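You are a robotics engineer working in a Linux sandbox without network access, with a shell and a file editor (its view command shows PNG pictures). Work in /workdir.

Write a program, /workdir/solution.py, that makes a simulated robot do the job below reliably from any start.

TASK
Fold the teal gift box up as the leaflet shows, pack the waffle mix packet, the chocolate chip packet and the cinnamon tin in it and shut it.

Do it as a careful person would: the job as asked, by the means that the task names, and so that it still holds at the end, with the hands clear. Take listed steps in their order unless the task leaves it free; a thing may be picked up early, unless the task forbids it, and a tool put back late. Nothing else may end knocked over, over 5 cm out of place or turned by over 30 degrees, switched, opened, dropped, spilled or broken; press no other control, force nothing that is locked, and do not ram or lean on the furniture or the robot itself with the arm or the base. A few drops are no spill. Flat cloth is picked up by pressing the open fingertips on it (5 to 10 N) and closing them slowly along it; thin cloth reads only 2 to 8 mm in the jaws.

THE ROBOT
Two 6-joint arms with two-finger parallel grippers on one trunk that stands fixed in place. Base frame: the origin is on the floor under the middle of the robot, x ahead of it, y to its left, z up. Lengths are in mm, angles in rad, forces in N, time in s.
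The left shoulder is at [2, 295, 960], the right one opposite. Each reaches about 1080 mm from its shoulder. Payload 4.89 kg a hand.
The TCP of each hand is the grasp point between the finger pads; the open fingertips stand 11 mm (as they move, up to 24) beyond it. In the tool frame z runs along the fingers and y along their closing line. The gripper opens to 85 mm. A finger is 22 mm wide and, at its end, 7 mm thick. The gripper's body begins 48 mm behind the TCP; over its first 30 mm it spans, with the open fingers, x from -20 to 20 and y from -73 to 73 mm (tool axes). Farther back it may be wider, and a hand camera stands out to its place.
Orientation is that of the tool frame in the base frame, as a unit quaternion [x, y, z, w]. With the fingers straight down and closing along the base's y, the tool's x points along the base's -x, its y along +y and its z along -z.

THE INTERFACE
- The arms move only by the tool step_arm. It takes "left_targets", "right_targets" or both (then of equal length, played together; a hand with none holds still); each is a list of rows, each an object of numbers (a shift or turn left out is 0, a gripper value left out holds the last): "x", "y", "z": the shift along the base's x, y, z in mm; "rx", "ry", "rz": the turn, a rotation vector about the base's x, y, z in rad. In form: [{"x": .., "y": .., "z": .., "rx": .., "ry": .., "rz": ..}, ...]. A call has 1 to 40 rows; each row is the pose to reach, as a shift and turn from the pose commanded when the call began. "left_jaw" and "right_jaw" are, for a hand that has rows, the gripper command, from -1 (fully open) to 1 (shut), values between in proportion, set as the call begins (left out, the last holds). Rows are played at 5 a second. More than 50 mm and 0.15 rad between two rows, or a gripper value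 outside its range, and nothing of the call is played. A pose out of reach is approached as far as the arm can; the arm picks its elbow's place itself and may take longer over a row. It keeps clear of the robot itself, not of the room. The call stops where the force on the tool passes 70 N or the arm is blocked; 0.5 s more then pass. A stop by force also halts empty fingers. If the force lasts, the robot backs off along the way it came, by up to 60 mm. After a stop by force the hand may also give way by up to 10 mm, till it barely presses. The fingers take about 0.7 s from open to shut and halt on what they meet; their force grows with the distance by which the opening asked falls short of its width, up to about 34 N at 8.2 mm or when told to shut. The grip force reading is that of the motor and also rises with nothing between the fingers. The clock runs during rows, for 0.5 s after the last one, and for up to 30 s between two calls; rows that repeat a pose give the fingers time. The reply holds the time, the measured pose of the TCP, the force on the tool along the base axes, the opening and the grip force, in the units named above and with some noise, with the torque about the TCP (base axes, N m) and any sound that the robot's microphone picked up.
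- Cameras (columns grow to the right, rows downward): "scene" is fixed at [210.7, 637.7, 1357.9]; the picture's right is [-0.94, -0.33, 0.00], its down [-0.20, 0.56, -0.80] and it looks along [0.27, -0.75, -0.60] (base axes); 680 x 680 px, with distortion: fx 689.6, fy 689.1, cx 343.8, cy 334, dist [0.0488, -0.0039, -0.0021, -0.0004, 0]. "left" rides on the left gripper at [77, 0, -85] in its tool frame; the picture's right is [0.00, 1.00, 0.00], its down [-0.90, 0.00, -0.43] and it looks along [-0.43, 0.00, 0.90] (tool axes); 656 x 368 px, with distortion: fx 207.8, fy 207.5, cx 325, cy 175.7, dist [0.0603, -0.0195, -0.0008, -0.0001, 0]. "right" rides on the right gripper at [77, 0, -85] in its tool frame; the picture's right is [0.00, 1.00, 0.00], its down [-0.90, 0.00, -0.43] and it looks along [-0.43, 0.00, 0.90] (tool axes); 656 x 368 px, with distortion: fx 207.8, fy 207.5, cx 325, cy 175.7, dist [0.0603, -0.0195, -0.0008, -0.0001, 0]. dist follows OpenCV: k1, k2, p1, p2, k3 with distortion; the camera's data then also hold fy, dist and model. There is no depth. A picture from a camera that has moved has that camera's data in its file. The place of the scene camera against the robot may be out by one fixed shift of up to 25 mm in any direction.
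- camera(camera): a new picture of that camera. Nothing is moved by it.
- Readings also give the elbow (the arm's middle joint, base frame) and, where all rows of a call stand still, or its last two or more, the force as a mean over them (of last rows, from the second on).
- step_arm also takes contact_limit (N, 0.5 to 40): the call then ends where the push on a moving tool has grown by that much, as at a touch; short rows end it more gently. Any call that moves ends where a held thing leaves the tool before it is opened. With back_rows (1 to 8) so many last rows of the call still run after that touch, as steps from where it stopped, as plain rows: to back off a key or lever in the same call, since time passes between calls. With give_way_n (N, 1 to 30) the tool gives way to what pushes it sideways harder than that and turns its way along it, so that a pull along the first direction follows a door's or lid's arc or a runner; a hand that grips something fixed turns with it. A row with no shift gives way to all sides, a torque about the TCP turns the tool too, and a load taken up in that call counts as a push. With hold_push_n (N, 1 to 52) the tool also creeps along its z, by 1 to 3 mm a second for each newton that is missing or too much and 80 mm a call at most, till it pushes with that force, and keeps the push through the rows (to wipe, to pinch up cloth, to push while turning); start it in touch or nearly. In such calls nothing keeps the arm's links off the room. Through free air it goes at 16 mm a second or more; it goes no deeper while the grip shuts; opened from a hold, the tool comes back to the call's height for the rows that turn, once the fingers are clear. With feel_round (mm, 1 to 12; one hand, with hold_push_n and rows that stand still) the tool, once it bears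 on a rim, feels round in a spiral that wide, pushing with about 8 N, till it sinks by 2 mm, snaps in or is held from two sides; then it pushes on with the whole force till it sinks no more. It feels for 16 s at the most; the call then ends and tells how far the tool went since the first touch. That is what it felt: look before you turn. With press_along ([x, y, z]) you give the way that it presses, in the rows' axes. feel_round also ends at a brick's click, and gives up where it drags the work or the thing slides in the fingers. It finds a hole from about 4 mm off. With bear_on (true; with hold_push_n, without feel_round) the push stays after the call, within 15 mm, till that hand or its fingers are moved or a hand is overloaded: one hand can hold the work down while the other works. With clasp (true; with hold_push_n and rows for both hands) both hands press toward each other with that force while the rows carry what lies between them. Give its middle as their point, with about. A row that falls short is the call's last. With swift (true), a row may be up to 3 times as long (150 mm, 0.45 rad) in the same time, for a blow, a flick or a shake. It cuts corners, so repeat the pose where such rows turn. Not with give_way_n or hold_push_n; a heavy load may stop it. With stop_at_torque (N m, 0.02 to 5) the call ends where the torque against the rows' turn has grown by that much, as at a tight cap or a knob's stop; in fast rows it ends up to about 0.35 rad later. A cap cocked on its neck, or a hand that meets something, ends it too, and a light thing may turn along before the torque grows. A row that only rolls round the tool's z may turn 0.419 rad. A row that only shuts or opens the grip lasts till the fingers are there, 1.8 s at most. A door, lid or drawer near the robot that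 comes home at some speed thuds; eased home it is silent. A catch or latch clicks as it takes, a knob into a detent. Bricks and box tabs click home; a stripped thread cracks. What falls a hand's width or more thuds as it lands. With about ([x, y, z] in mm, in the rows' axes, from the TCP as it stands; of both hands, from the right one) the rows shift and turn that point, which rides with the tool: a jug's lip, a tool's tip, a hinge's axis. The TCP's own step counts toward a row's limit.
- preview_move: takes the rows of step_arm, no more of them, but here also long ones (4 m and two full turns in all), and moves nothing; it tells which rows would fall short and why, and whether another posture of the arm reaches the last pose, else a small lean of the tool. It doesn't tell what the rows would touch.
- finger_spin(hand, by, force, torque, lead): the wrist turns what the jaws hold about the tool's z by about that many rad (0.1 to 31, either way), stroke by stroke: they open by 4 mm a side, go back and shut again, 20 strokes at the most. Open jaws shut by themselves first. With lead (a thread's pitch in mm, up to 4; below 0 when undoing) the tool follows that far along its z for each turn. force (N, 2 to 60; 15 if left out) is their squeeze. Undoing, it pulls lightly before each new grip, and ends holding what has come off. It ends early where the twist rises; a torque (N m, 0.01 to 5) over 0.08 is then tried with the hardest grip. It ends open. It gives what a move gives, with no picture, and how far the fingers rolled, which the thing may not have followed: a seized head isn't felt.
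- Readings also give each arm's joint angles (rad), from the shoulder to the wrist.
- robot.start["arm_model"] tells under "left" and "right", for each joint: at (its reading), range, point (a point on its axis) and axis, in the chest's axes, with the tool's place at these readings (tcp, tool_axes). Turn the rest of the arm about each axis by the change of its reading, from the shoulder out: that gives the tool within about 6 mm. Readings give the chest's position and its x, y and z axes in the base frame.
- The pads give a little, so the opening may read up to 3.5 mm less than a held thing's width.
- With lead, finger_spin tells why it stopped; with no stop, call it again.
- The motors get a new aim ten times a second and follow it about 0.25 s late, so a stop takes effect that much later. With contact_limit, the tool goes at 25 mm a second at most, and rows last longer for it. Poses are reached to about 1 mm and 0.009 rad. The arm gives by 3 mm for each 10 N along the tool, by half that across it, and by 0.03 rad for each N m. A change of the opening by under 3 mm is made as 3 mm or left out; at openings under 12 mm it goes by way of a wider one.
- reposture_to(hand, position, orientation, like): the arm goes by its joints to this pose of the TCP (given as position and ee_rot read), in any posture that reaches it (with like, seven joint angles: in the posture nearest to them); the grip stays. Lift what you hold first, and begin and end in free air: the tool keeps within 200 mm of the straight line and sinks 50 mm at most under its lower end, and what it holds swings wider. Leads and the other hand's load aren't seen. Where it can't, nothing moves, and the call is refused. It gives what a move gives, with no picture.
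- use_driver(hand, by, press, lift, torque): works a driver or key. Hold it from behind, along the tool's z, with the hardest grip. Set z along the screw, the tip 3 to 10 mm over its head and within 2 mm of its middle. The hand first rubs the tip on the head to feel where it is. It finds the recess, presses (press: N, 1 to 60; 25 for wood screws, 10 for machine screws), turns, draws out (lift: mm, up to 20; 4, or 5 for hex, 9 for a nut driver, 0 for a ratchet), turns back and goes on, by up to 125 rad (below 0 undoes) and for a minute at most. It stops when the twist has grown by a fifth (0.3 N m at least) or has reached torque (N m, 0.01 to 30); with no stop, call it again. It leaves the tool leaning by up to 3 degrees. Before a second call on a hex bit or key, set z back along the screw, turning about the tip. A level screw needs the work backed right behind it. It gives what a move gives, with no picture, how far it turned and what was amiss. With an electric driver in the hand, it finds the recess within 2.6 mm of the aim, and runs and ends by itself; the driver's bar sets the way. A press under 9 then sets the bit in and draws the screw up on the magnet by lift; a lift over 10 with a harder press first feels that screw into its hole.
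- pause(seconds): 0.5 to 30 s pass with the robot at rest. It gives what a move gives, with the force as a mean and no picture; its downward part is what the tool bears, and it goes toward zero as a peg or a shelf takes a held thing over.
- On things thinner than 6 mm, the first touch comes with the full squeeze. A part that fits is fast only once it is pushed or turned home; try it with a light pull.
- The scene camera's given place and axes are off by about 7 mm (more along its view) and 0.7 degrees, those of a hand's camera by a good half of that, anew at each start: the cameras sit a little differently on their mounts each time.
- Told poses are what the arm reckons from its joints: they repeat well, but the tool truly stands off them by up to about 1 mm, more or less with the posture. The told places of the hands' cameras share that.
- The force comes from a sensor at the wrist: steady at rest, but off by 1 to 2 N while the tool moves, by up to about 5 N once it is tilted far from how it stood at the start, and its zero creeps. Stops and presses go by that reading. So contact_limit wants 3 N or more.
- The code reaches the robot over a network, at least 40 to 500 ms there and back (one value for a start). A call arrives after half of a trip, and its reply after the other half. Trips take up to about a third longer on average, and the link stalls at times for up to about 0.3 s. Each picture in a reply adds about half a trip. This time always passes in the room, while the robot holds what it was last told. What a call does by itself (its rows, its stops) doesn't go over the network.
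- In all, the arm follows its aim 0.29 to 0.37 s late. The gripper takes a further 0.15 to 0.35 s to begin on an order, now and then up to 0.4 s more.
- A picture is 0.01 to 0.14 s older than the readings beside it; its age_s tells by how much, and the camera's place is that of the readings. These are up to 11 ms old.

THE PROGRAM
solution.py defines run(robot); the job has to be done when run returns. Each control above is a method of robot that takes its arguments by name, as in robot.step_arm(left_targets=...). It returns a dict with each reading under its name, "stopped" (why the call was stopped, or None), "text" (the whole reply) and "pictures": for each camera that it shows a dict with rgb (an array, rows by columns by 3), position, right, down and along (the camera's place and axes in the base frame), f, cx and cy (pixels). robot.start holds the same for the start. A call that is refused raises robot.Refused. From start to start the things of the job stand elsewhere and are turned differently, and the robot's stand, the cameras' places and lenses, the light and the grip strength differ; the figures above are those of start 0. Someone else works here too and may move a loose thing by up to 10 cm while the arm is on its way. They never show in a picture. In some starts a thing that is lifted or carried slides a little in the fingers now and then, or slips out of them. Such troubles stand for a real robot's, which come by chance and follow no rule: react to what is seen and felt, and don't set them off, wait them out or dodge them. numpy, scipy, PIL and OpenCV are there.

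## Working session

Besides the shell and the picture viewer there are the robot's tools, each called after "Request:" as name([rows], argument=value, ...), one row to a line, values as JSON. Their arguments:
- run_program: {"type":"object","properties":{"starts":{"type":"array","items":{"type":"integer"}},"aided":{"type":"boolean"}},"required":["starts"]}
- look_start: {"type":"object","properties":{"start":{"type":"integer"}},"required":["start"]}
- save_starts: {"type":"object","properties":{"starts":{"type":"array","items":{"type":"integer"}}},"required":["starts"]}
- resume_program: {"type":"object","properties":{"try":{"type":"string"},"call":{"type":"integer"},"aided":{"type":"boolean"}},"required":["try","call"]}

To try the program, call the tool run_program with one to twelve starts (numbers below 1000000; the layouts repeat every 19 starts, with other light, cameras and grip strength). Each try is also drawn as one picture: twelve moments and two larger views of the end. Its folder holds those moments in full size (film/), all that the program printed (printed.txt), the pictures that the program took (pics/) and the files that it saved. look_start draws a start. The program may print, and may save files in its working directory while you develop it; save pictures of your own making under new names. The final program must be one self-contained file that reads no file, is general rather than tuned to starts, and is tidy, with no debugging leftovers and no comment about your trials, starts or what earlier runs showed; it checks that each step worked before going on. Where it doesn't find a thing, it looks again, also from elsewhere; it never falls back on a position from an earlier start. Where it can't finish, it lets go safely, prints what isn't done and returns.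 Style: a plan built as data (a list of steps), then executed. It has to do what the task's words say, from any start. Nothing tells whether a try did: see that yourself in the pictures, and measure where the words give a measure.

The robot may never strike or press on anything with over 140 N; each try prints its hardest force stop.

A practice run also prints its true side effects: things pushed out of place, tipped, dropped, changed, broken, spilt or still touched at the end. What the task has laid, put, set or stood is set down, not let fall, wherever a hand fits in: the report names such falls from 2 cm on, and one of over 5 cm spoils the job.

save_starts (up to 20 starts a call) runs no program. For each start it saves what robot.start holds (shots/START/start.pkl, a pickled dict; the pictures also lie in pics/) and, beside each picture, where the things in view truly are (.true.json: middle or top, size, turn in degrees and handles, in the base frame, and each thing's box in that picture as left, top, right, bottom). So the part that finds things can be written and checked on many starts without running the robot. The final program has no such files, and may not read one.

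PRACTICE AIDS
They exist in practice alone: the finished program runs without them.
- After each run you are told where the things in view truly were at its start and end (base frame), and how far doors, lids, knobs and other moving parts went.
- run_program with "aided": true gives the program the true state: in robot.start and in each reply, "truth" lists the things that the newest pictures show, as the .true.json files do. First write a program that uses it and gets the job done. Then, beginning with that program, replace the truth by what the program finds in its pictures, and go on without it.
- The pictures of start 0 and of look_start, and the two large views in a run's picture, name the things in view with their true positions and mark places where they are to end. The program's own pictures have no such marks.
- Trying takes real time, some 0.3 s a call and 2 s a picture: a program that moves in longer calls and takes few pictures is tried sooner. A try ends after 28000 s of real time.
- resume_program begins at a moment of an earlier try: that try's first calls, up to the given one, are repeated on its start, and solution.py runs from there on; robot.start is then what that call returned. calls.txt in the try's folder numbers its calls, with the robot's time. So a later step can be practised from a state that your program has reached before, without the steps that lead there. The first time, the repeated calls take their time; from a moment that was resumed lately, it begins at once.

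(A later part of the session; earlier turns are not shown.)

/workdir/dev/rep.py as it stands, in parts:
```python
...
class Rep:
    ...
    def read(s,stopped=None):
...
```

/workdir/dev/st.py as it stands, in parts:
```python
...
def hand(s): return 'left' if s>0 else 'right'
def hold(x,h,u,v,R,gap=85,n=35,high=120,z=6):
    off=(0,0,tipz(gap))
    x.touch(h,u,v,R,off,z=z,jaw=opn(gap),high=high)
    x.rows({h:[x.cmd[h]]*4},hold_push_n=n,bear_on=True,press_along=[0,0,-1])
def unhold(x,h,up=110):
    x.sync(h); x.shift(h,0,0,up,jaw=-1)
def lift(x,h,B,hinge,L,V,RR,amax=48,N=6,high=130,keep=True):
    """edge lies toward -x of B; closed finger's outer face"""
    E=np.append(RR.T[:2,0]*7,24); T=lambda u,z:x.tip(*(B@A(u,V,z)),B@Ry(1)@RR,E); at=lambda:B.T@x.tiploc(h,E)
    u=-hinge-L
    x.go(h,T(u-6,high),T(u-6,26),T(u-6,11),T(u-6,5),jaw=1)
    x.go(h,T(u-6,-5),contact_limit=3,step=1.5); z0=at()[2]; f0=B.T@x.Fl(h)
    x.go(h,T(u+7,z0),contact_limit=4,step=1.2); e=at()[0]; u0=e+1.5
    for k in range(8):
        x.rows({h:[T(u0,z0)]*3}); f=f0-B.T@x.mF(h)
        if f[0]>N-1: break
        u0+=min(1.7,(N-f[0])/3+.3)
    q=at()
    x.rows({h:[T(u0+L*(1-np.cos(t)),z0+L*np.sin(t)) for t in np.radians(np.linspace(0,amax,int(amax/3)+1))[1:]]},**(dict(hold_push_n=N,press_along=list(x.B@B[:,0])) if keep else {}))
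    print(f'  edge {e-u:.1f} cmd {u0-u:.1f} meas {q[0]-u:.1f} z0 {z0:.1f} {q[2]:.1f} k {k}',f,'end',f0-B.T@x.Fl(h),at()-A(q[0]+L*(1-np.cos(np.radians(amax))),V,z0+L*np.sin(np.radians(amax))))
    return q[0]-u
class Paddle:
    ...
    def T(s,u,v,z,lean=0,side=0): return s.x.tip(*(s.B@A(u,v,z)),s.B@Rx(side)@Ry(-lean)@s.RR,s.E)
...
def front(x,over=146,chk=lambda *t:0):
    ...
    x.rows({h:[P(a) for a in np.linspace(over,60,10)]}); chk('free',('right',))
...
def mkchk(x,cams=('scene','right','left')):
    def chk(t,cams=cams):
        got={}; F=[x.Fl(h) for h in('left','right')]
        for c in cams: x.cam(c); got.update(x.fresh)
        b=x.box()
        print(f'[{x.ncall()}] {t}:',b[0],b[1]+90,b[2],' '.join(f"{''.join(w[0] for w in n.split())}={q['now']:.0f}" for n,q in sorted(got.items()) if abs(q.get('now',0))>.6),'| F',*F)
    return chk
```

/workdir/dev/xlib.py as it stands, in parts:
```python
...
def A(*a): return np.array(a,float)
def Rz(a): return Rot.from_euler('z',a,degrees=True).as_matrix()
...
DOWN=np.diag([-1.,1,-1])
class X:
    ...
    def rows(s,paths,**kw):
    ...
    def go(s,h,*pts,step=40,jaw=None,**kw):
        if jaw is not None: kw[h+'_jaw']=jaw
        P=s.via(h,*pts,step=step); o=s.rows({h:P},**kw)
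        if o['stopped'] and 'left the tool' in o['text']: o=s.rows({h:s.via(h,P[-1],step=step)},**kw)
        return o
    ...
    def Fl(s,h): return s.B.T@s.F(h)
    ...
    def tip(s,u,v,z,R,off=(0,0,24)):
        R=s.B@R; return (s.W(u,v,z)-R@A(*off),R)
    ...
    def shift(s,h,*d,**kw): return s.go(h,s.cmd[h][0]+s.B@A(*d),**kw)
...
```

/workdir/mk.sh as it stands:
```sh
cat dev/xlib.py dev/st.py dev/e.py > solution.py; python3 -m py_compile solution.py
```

Request:
run_program(starts=[26,5,8], aided=true)

```text
start 26: the program ran to its end; ended at 44 s after 28 calls; force stops 0; side effects: gift is still touched; picture: runs/018_start26/film.png
truly, at the start (base frame, mm): teal gift box middle [446.0, -109.0, 741.0], turned -84.0 degrees; waffle mix packet middle [603.0, 84.0, 749.0], turned -179.0 degrees; teal gift box inside top [450.0, -108.0, 742.0], turned -84.0 degrees; chocolate chip packet middle [519.0, -370.0, 748.0], turned -9.0 degrees; cinnamon tin middle [676.0, -298.0, 748.0], turned 156.0 degrees; teal gift box left back ear middle [517.0, 13.0, 741.0], turned to 0.0 degrees (shut 90.0, open 0.0); teal gift box left lid wing middle [605.0, 13.0, 741.0], turned to 0.0 degrees (shut 90.0, open 0.0); teal gift box left wall top middle [430.0, 42.0, 741.0], turned to 0.0 degrees (shut 90.0, open 0.0); teal gift box left outer wall middle [433.0, 11.0, 741.0], turned to -0.0 degrees (shut 90.0, open 0.0); teal gift box left inner wall middle [427.0, 72.0, 741.0], turned to 0.0 degrees (shut 90.0, open 0.0); teal gift box lid middle [614.0, -91.0, 741.0], turned to -0.0 degrees (shut 90.0, open 0.0); teal gift box back wall middle [531.0, -100.0, 741.0], turned to -0.0 degrees (shut 90.0, open 0.0); teal gift box tuck flap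 middle [694.0, -82.0, 741.0], turned to -0.0 degrees (shut 90.0, open 0.0); tomato slice middle [580.0, 241.0, 752.0], turned -87.0 degrees; sausage patty middle [497.0, 241.0, 753.0], turned -87.0 degrees; teal gift box right inner wall middle [465.0, -290.0, 741.0], turned to 0.0 degrees (shut 90.0, open 0.0)
truly, at the end (base frame, mm): teal gift box middle [449.0, -109.0, 741.0], turned -83.0 degrees; waffle mix packet middle [603.0, 84.0, 749.0], turned -179.0 degrees; teal gift box inside top [453.0, -109.0, 742.0], turned -83.0 degrees; chocolate chip packet middle [519.0, -370.0, 748.0], turned -9.0 degrees; cinnamon tin middle [676.0, -298.0, 748.0], turned 156.0 degrees; teal gift box back wall middle [534.0, -99.0, 741.0], turned to 0.0 degrees (shut 90.0, open 0.0); teal gift box left outer wall middle [435.0, 10.0, 741.0], turned to 0.0 degrees (shut 90.0, open 0.0); teal gift box front wall middle [366.0, -120.0, 744.0], turned to 6.9 degrees (shut 90.0, open 0.0); teal gift box right front ear middle [381.0, -232.0, 744.0], turned to 0.0 degrees (shut 90.0, open 0.0); teal gift box left back ear middle [518.0, 13.0, 741.0], turned to 0.0 degrees (shut 90.0, open 0.0); teal gift box right outer wall middle [464.0, -228.0, 741.0], turned to 0.1 degrees (shut 90.0, open 0.0); teal gift box left wall top middle [431.0, 41.0, 741.0], turned to -0.0 degrees (shut 90.0, open 0.0); teal gift box right wall top middle [468.0, -259.0, 741.0], turned to 0.0 degrees (shut 90.0, open 0.0); teal gift box left front ear middle [353.0, -7.0, 744.0], turned to 0.0 degrees (shut 90.0, open 0.0); teal gift box left inner wall middle [427.0, 71.0, 741.0], turned to -0.0 degrees (shut 90.0, open 0.0); teal gift box right inner wall middle [472.0, -290.0, 741.0], turned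 to 0.0 degrees (shut 90.0, open 0.0)
truly, parts that move: teal gift box left back ear turns from 90 (shut) to 0 (open) degrees: 0 at the start, 0 to 0 on the way, 0 at the end; teal gift box left lid wing turns from 90 (shut) to 0 (open) degrees: 0 at the start, 0 to 0 on the way, 0 at the end; teal gift box left wall top turns from 90 (shut) to 0 (open) degrees: 0 at the start, 0 to 0 on the way, -0 at the end; teal gift box left outer wall turns from 90 (shut) to 0 (open) degrees: -0 at the start, -0 to -0 on the way, 0 at the end; teal gift box left inner wall turns from 90 (shut) to 0 (open) degrees: 0 at the start, 0 to 0 on the way, -0 at the end; teal gift box lid turns from 90 (shut) to 0 (open) degrees: -0 at the start, -0 to -0 on the way, -0 at the end; teal gift box back wall turns from 90 (shut) to 0 (open) degrees: -0 at the start, -0 to -0 on the way, 0 at the end; teal gift box tuck flap turns from 90 (shut) to 0 (open) degrees: -0 at the start, -0 to -0 on the way, -0 at the end
  edge -5.8 cmd 5.1 meas 3.2 z0 0.2 0.1 k 6 [ 5.8  0.3 -0.4] end [ 0.6 -0.3  0.4]
[15] lift: [ 1.  -0.1  1. ] 6.0 0 fw=6 | F [-6.3  6.8 40.3] [-0.3  0.2 -0.1]
[18] free: [ 1.  -0.1  1. ] 6.0 0 fw=6 | F [-6.6  6.3 40.6] [ 0.5 -1.5  1.6]
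[20] 90: [ 3.  -0.3  1. ] 7.0 0 fw=7 | F [-1.9  3.7 38. ] [-1.2 -0.2  0.8]
[22] free: [ 3.  -0.3  1. ] 7.0 0 fw=7 | F [-1.9  3.8 37.9] [ 0.7 -1.9  1.2]
[26] over: [ 3.  -0.3  1. ] 7.0 0 fw=7 | F [-1.8  3.9 38.1] [-0.7  1.5  0.2]
[28] free: [ 3.  -0.3  1. ] 7.0 0 fw=7 | F [-2.4  3.6 39.2] [ 0.2 -1.4  1.2]

start 5: the program ran to its end; ended at 46 s after 26 calls; force stops 0; side effects: gift is still touched; picture: runs/018_start5/film.png
truly, at the start (base frame, mm): teal gift box middle [428.0, 50.0, 741.0], turned -105.0 degrees; waffle mix packet middle [653.0, 227.0, 749.0], turned 54.0 degrees; teal gift box inside top [431.0, 49.0, 742.0], turned -105.0 degrees; chocolate chip packet middle [585.0, -194.0, 748.0], turned -66.0 degrees; cinnamon tin middle [761.0, -187.0, 748.0], turned 133.0 degrees; tomato slice middle [630.0, 391.0, 752.0], turned -87.0 degrees; teal gift box right lid wing middle [565.0, -95.0, 741.0], turned to 0.0 degrees (shut 90.0, open 0.0); sausage patty middle [547.0, 391.0, 753.0], turned -87.0 degrees; tomato slice middle [630.0, 474.0, 752.0], turned -98.0 degrees; gift box leaflet middle [846.0, 89.0, 873.0], turned -89.0 degrees; teal gift box right back ear middle [479.0, -81.0, 741.0], turned to 0.0 degrees (shut 90.0, open 0.0); sausage patty middle [547.0, 474.0, 753.0], turned -98.0 degrees; filling platter middle [506.0, 432.0, 743.0], turned -90.0 degrees; cheese square middle [464.0, 391.0, 751.0], turned -87.0 degrees; teal gift box left inner wall middle [475.0, 226.0, 741.0], turned to 0.0 degrees (shut 90.0, open 0.0); teal gift box left lid wing middle [619.0, 106.0, 741.0], turned to 0.0 degrees (shut 90.0, open 0.0)
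truly, at the end (base frame, mm): teal gift box middle [428.0, 49.0, 741.0], turned -105.0 degrees; waffle mix packet middle [653.0, 227.0, 749.0], turned 54.0 degrees; teal gift box inside top [432.0, 48.0, 742.0], turned -105.0 degrees; chocolate chip packet middle [585.0, -194.0, 748.0], turned -66.0 degrees; cinnamon tin middle [761.0, -187.0, 748.0], turned 133.0 degrees; teal gift box front wall middle [368.0, 65.0, 769.0], turned to 77.0 degrees (shut 90.0, open 0.0); teal gift box back wall middle [511.0, 27.0, 741.0], turned to 0.0 degrees (shut 90.0, open 0.0); teal gift box right front ear middle [338.0, -44.0, 767.0], turned to -3.9 degrees (shut 90.0, open 0.0); teal gift box left outer wall middle [459.0, 165.0, 741.0], turned to 0.0 degrees (shut 90.0, open 0.0); teal gift box left back ear middle [538.0, 137.0, 741.0], turned to 0.0 degrees (shut 90.0, open 0.0); teal gift box right outer wall middle [397.0, -67.0, 741.0], turned to 0.0 degrees (shut 90.0, open 0.0); teal gift box left front ear middle [396.0, 175.0, 767.0], turned to -3.9 degrees (shut 90.0, open 0.0); teal gift box left wall top middle [467.0, 195.0, 741.0], turned to -0.0 degrees (shut 90.0, open 0.0); teal gift box right wall top middle [389.0, -97.0, 741.0], turned to -0.0 degrees (shut 90.0, open 0.0); teal gift box left inner wall middle [475.0, 225.0, 741.0], turned to -0.0 degrees (shut 90.0, open 0.0); teal gift box right inner wall middle [381.0, -127.0, 741.0], turned to -0.0 degrees (shut 90.0, open 0.0)
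truly, parts that move: teal gift box right lid wing turns from 90 (shut) to 0 (open) degrees: 0 at the start, 0 to 0 on the way, 0 at the end; teal gift box right back ear turns from 90 (shut) to 0 (open) degrees: 0 at the start, 0 to 0 on the way, 0 at the end; teal gift box left inner wall turns from 90 (shut) to 0 (open) degrees: 0 at the start, 0 to 0 on the way, -0 at the end; teal gift box left lid wing turns from 90 (shut) to 0 (open) degrees: 0 at the start, 0 to 0 on the way, 0 at the end; teal gift box back wall turns from 90 (shut) to 0 (open) degrees: -0 at the start, -0 to -0 on the way, 0 at the end; teal gift box left outer wall turns from 90 (shut) to 0 (open) degrees: -0 at the start, -0 to -0 on the way, 0 at the end; teal gift box left back ear turns from 90 (shut) to 0 (open) degrees: 0 at the start, 0 to 0 on the way, 0 at the end; teal gift box front wall turns from 90 (shut) to 0 (open) degrees: 0 at the start, 0 to 145.8 on the way, 77 at the end
  edge -4.7 cmd 3.4 meas 1.4 z0 -0.3 -0.5 k 4 [6.4 0.6 0.4] end [ 5.   0.4 -1.1]
[13] lift: [ 0.3 -1.   1. ] -15.0 0 fw=48 | F [-6.5  2.5 40.3] [-5.   0.1  1.4]
[16] free: [ 0.3 -1.   1. ] -15.0 0 fw=20 | F [-7.8  2.2 41.4] [-0.2 -0.5  0.7]
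[18] 90: [ 0.3 -1.   1. ] -15.0 0 fw=89 | F [-7.   2.9 40.3] [-1.1  0.6 -0.8]
[20] free: [ 0.3 -1.   1. ] -15.0 0 fw=44 | F [-6.9  2.2 40.2] [-0.2 -0.3  0.7]
[24] over: [ 0.3 -1.   1. ] -15.0 0 fw=146 lfe=-17 rfe=-17 | F [-7.   2.4 40.4] [-3.9  0.4  5. ]
[26] free: [ 0.3 -1.   1. ] -15.0 0 fw=77 lfe=-4 rfe=-4 | F [-6.5  1.9 40.7] [0.2 0.3 0.2]

start 8: the program ran to its end; ended at 48 s after 27 calls; force stops 0; side effects: gift is still touched; picture: runs/018_start8/film.png
truly, at the start (base frame, mm): teal gift box middle [405.0, 39.0, 741.0], turned -86.0 degrees; waffle mix packet middle [589.0, 263.0, 749.0], turned -18.0 degrees; teal gift box inside top [409.0, 39.0, 742.0], turned -86.0 degrees; chocolate chip packet middle [505.0, -200.0, 748.0], turned -164.0 degrees; cinnamon tin middle [644.0, -166.0, 748.0], turned -155.0 degrees; teal gift box right inner wall middle [419.0, -143.0, 741.0], turned to 0.0 degrees (shut 90.0, open 0.0); tomato slice middle [580.0, 390.0, 752.0], turned -87.0 degrees; teal gift box left lid wing middle [567.0, 156.0, 741.0], turned to 0.0 degrees (shut 90.0, open 0.0); teal gift box right wall top middle [417.0, -112.0, 741.0], turned to 0.0 degrees (shut 90.0, open 0.0); teal gift box right back ear middle [497.0, -67.0, 741.0], turned to 0.0 degrees (shut 90.0, open 0.0); gift box leaflet middle [827.0, 50.0, 873.0], turned -91.0 degrees; teal gift box right outer wall middle [414.0, -81.0, 741.0], turned to -0.0 degrees (shut 90.0, open 0.0); teal gift box right lid wing middle [583.0, -52.0, 741.0], turned to 0.0 degrees (shut 90.0, open 0.0); sausage patty middle [498.0, 391.0, 753.0], turned -87.0 degrees; teal gift box tuck flap middle [654.0, 58.0, 741.0], turned to -0.0 degrees (shut 90.0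, open 0.0); teal gift box left back ear middle [479.0, 158.0, 741.0], turned to 0.0 degrees (shut 90.0, open 0.0)
truly, at the end (base frame, mm): teal gift box middle [406.0, 39.0, 741.0], turned -85.0 degrees; waffle mix packet middle [589.0, 263.0, 749.0], turned -18.0 degrees; teal gift box inside top [410.0, 39.0, 742.0], turned -85.0 degrees; chocolate chip packet middle [505.0, -200.0, 748.0], turned -164.0 degrees; cinnamon tin middle [644.0, -166.0, 748.0], turned -155.0 degrees; teal gift box front wall middle [345.0, 34.0, 769.0], turned to 78.3 degrees (shut 90.0, open 0.0); teal gift box right front ear middle [352.0, -79.0, 768.0], turned to -3.7 degrees (shut 90.0, open 0.0); teal gift box back wall middle [491.0, 45.0, 741.0], turned to 0.0 degrees (shut 90.0, open 0.0); teal gift box left outer wall middle [397.0, 158.0, 741.0], turned to 0.0 degrees (shut 90.0, open 0.0); teal gift box left back ear middle [480.0, 158.0, 741.0], turned to 0.0 degrees (shut 90.0, open 0.0); teal gift box right outer wall middle [416.0, -81.0, 741.0], turned to 0.0 degrees (shut 90.0, open 0.0); teal gift box left front ear middle [334.0, 146.0, 768.0], turned to -3.7 degrees (shut 90.0, open 0.0); teal gift box left wall top middle [394.0, 189.0, 741.0], turned to -0.0 degrees (shut 90.0, open 0.0); teal gift box right wall top middle [418.0, -112.0, 741.0], turned to -0.0 degrees (shut 90.0, open 0.0); teal gift box right inner wall middle [421.0, -143.0, 741.0], turned to -0.0 degrees (shut 90.0, open 0.0); teal gift box left inner wall middle [392.0, 220.0, 741.0], turned to -0.0 degrees (shut 90.0, open 0.0)
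truly, parts that move: teal gift box right inner wall turns from 90 (shut) to 0 (open) degrees: 0 at the start, 0 to 0 on the way, -0 at the end; teal gift box left lid wing turns from 90 (shut) to 0 (open) degrees: 0 at the start, 0 to 0 on the way, 0 at the end; teal gift box right wall top turns from 90 (shut) to 0 (open) degrees: 0 at the start, 0 to 0 on the way, -0 at the end; teal gift box right back ear turns from 90 (shut) to 0 (open) degrees: 0 at the start, 0 to 0 on the way, 0 at the end; teal gift box right outer wall turns from 90 (shut) to 0 (open) degrees: -0 at the start, -0 to -0 on the way, 0 at the end; teal gift box right lid wing turns from 90 (shut) to 0 (open) degrees: 0 at the start, 0 to 0 on the way, 0 at the end; teal gift box tuck flap turns from 90 (shut) to 0 (open) degrees: -0 at the start, -0 to -0 on the way, -0 at the end; teal gift box left back ear turns from 90 (shut) to 0 (open) degrees: 0 at the start, 0 to 0 on the way, 0 at the end
  edge -4.8 cmd 4.7 meas 2.7 z0 0.3 0.2 k 5 [ 6.1  0.8 -0.7] end [ 4.   0.3 -0.9]
[14] lift: [ 1.  -0.1  1. ] 5.0 0 fw=47 | F [-6.9  2.4 39.8] [-4.1 -0.4  1.1]
[17] free: [ 1.  -0.1  1. ] 5.0 0 fw=20 | F [-8.2  2.  39.8] [0.3 0.1 0.2]
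[19] 90: [ 1.  -0.1  1. ] 5.0 0 fw=88 | F [-8.4  2.4 40.2] [-1.2 -0.5  1.2]
[21] free: [ 1.  -0.1  1. ] 5.0 0 fw=44 | F [-7.7  1.7 39.7] [ 0.1 -0.  -0.2]
[25] over: [ 1.  -0.1  1. ] 5.0 0 fw=146 lfe=-17 rfe=-17 | F [-7.3  2.1 39.7] [-6.4  1.4  6.7]
[27] free: [ 1.  -0.1  1. ] 5.0 0 fw=78 lfe=-4 rfe=-4 | F [-6.9  2.1 39.7] [ 0.3 -0.1  0.5]
```

```bash
cd /workdir
python3 - <<'EOF'
s=open('dev/st.py').read()
b=s.index("def mkchk(")
s=s[:b]+'''def ear(x,s,e,b,chk,over=150,rho=35,hz=17):
    """s side (+1 left), e end (-1 front, +1 back), b wall angle"""
    h=hand(s); b=np.radians(b); w=A(e*np.cos(b),0,np.sin(b)); n=A(-e*np.sin(b),0,np.cos(b)); out=A(0,s,0)
    def P(g,dz=0,back=0):
        t=np.radians(g); d=np.cos(t)*out+np.sin(t)*n; o=-np.cos(t)*n+np.sin(t)*out
        p=A(e*55.7,s*88.5,1)+rho*d+(11*abs(np.cos(t))+7*abs(np.sin(t))+1+back)*o+hz*w; p[2]=hz+dz
        return x.tip(*p,DOWN)
    x.go(h,P(-10,70,14),P(-10,0,14),jaw=1)
    x.rows({h:[P(g) for g in np.linspace(-10,over,17)]}); chk('ear over',(h,'scene'))
    x.rows({h:[P(g) for g in np.linspace(over,70,7)]+[P(70,35),P(70,70)]}); chk('ear free',(h,'scene'))
'''+s[b:]
s=s.replace("for t in np.radians(np.linspace(0,amax,int(amax/3)+1))[1:]]})","for t in np.radians(np.linspace(0,amax,int(amax/3)+1))[1:]]},**(dict(hold_push_n=N,press_along=list(x.B@B[:,0])) if keep else {}))").replace("amax=48,N=6,high=130","amax=48,N=6,high=130,keep=True").replace("'end',f0-B.T@x.Fl(h))","'end',f0-B.T@x.Fl(h),at()-A(q[0]+L*(1-np.cos(np.radians(amax))),V,z0+L*np.sin(np.radians(amax))))")
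open('dev/st.py','w').write(s)
EOF
cat > dev/e.py <<'EOF'
def run(robot):
    x=X(robot); x.o=A(406,39,740); x.B=Rz(5); chk=mkchk(x); h='right'
    x.shift(h,-10,-30,80)
    unhold(x,'left',100)
    hold(x,'left',0,125,Rz(-90)@DOWN,gap=70,n=25)
    ear(x,-1,-1,78,chk)
    x.go(h,x.tip(0,-220,110,DOWN))
    unhold(x,'left',100)
    hold(x,'left',3,-30,Rz(-90)@DOWN,gap=50,n=35)
    lift(x,h,Rz(90),151,59.5,0,Rz(-90)@DOWN,amax=60,high=100); chk('lift',(h,'scene'))
    x.shift(h,0,-45,10); chk('free',(h,'scene'))
EOF
sh mk.sh
```

```text
(no output)
```

Request:
resume_program(try="runs/018_start8", call=27, aided=true)

```text
start 8: the program ran to its end; ended at 105 s after 34 calls; force stops 0; side effects: gift is still touched; picture: runs/019_start8/film.png
truly, at the start (base frame, mm): teal gift box middle [405.0, 39.0, 741.0], turned -86.0 degrees; waffle mix packet middle [589.0, 263.0, 749.0], turned -18.0 degrees; teal gift box inside top [409.0, 39.0, 742.0], turned -86.0 degrees; chocolate chip packet middle [505.0, -200.0, 748.0], turned -164.0 degrees; cinnamon tin middle [644.0, -166.0, 748.0], turned -155.0 degrees; teal gift box right inner wall middle [419.0, -143.0, 741.0], turned to 0.0 degrees (shut 90.0, open 0.0); tomato slice middle [580.0, 390.0, 752.0], turned -87.0 degrees; teal gift box left lid wing middle [567.0, 156.0, 741.0], turned to 0.0 degrees (shut 90.0, open 0.0); teal gift box right wall top middle [417.0, -112.0, 741.0], turned to 0.0 degrees (shut 90.0, open 0.0); teal gift box right back ear middle [497.0, -67.0, 741.0], turned to 0.0 degrees (shut 90.0, open 0.0); gift box leaflet middle [827.0, 50.0, 873.0], turned -91.0 degrees; teal gift box right outer wall middle [414.0, -81.0, 741.0], turned to -0.0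 degrees (shut 90.0, open 0.0); teal gift box right lid wing middle [583.0, -52.0, 741.0], turned to 0.0 degrees (shut 90.0, open 0.0); sausage patty middle [498.0, 391.0, 753.0], turned -87.0 degrees; teal gift box tuck flap middle [654.0, 58.0, 741.0], turned to -0.0 degrees (shut 90.0, open 0.0); teal gift box left back ear middle [479.0, 158.0, 741.0], turned to 0.0 degrees (shut 90.0, open 0.0)
truly, at the end (base frame, mm): teal gift box middle [407.0, 38.0, 741.0], turned -85.0 degrees; waffle mix packet middle [589.0, 263.0, 749.0], turned -18.0 degrees; teal gift box inside top [411.0, 39.0, 742.0], turned -85.0 degrees; chocolate chip packet middle [505.0, -200.0, 748.0], turned -164.0 degrees; cinnamon tin middle [644.0, -166.0, 748.0], turned -155.0 degrees; teal gift box front wall middle [342.0, 33.0, 768.0], turned to 73.3 degrees (shut 90.0, open 0.0); teal gift box right front ear middle [373.0, -58.0, 774.0], turned to 79.1 degrees (shut 90.0, open 0.0); teal gift box right inner wall middle [421.0, -143.0, 741.0], turned to 0.0 degrees (shut 90.0, open 0.0); teal gift box back wall middle [491.0, 45.0, 741.0], turned to 0.0 degrees (shut 90.0, open 0.0); teal gift box right outer wall middle [416.0, -81.0, 741.0], turned to 0.0 degrees (shut 90.0, open 0.0); teal gift box right wall top middle [419.0, -113.0, 741.0], turned to -0.0 degrees (shut 90.0, open 0.0); teal gift box right back ear middle [499.0, -68.0, 741.0], turned to 0.0 degrees (shut 90.0, open 0.0); teal gift box left outer wall middle [397.0, 158.0, 741.0], turned to -0.0 degrees (shut 90.0, open 0.0); teal gift box left front ear middle [329.0, 145.0, 766.0], turned to -11.3 degrees (shut 90.0, open 0.0); teal gift box left back ear middle [481.0, 158.0, 741.0], turned to 0.0 degrees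 (shut 90.0, open 0.0); teal gift box lid middle [575.0, 52.0, 741.0], turned to -0.0 degrees (shut 90.0, open 0.0)
truly, parts that move: teal gift box right inner wall turns from 90 (shut) to 0 (open) degrees: 0 at the start, 0 to 0 on the way, 0 at the end; teal gift box left lid wing turns from 90 (shut) to 0 (open) degrees: 0 at the start, 0 to 0 on the way, 0 at the end; teal gift box right wall top turns from 90 (shut) to 0 (open) degrees: 0 at the start, 0 to 0 on the way, -0 at the end; teal gift box right back ear turns from 90 (shut) to 0 (open) degrees: 0 at the start, 0 to 0 on the way, 0 at the end; teal gift box right outer wall turns from 90 (shut) to 0 (open) degrees: -0 at the start, -0 to -0 on the way, 0 at the end; teal gift box right lid wing turns from 90 (shut) to 0 (open) degrees: 0 at the start, 0 to 0 on the way, 0 at the end; teal gift box tuck flap turns from 90 (shut) to 0 (open) degrees: -0 at the start, -0 to -0 on the way, -0 at the end; teal gift box left back ear turns from 90 (shut) to 0 (open) degrees: 0 at the start, 0 to 0 on the way, 0 at the end
  resync right 1 [ 1.5  0.9 -1.4]
  resync left 2 [-1.8  1.5 -2.3]
[9] ear over: [0. 0. 1.] 5.0 0 fw=75 lfe=-11 rfe=148 | F [-2.5  3.7 24.1] [ 0.4 -0.3  0.1]
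[12] ear free: [0. 0. 1.] 5.0 0 fw=73 lfe=-11 rfe=79 | F [-2.3  4.3 23.6] [ 0.2 -0.2 -0.2]
  resync left 14 [-1.3  0.8 -0.9]
  edge -5.4 cmd 8.1 meas 6.4 z0 0.2 1.7 k 7 [ 3.   0.5 -4.4] end [ 0.6 -0.1  0.9] [25.3  0.5 -0.5]
[31] lift: [ 0.9 -1.1  1. ] 5.0 0 fw=73 lfe=-11 rfe=79 | F [-2.2  6.8 35.1] [-0.1 -0.7 -0.1]
[34] free: [ 0.9 -1.1  1. ] 5.0 0 fw=73 lfe=-11 rfe=79 | F [-2.1  6.9 35.1] [ 0.2  0.2 -0.1]
```

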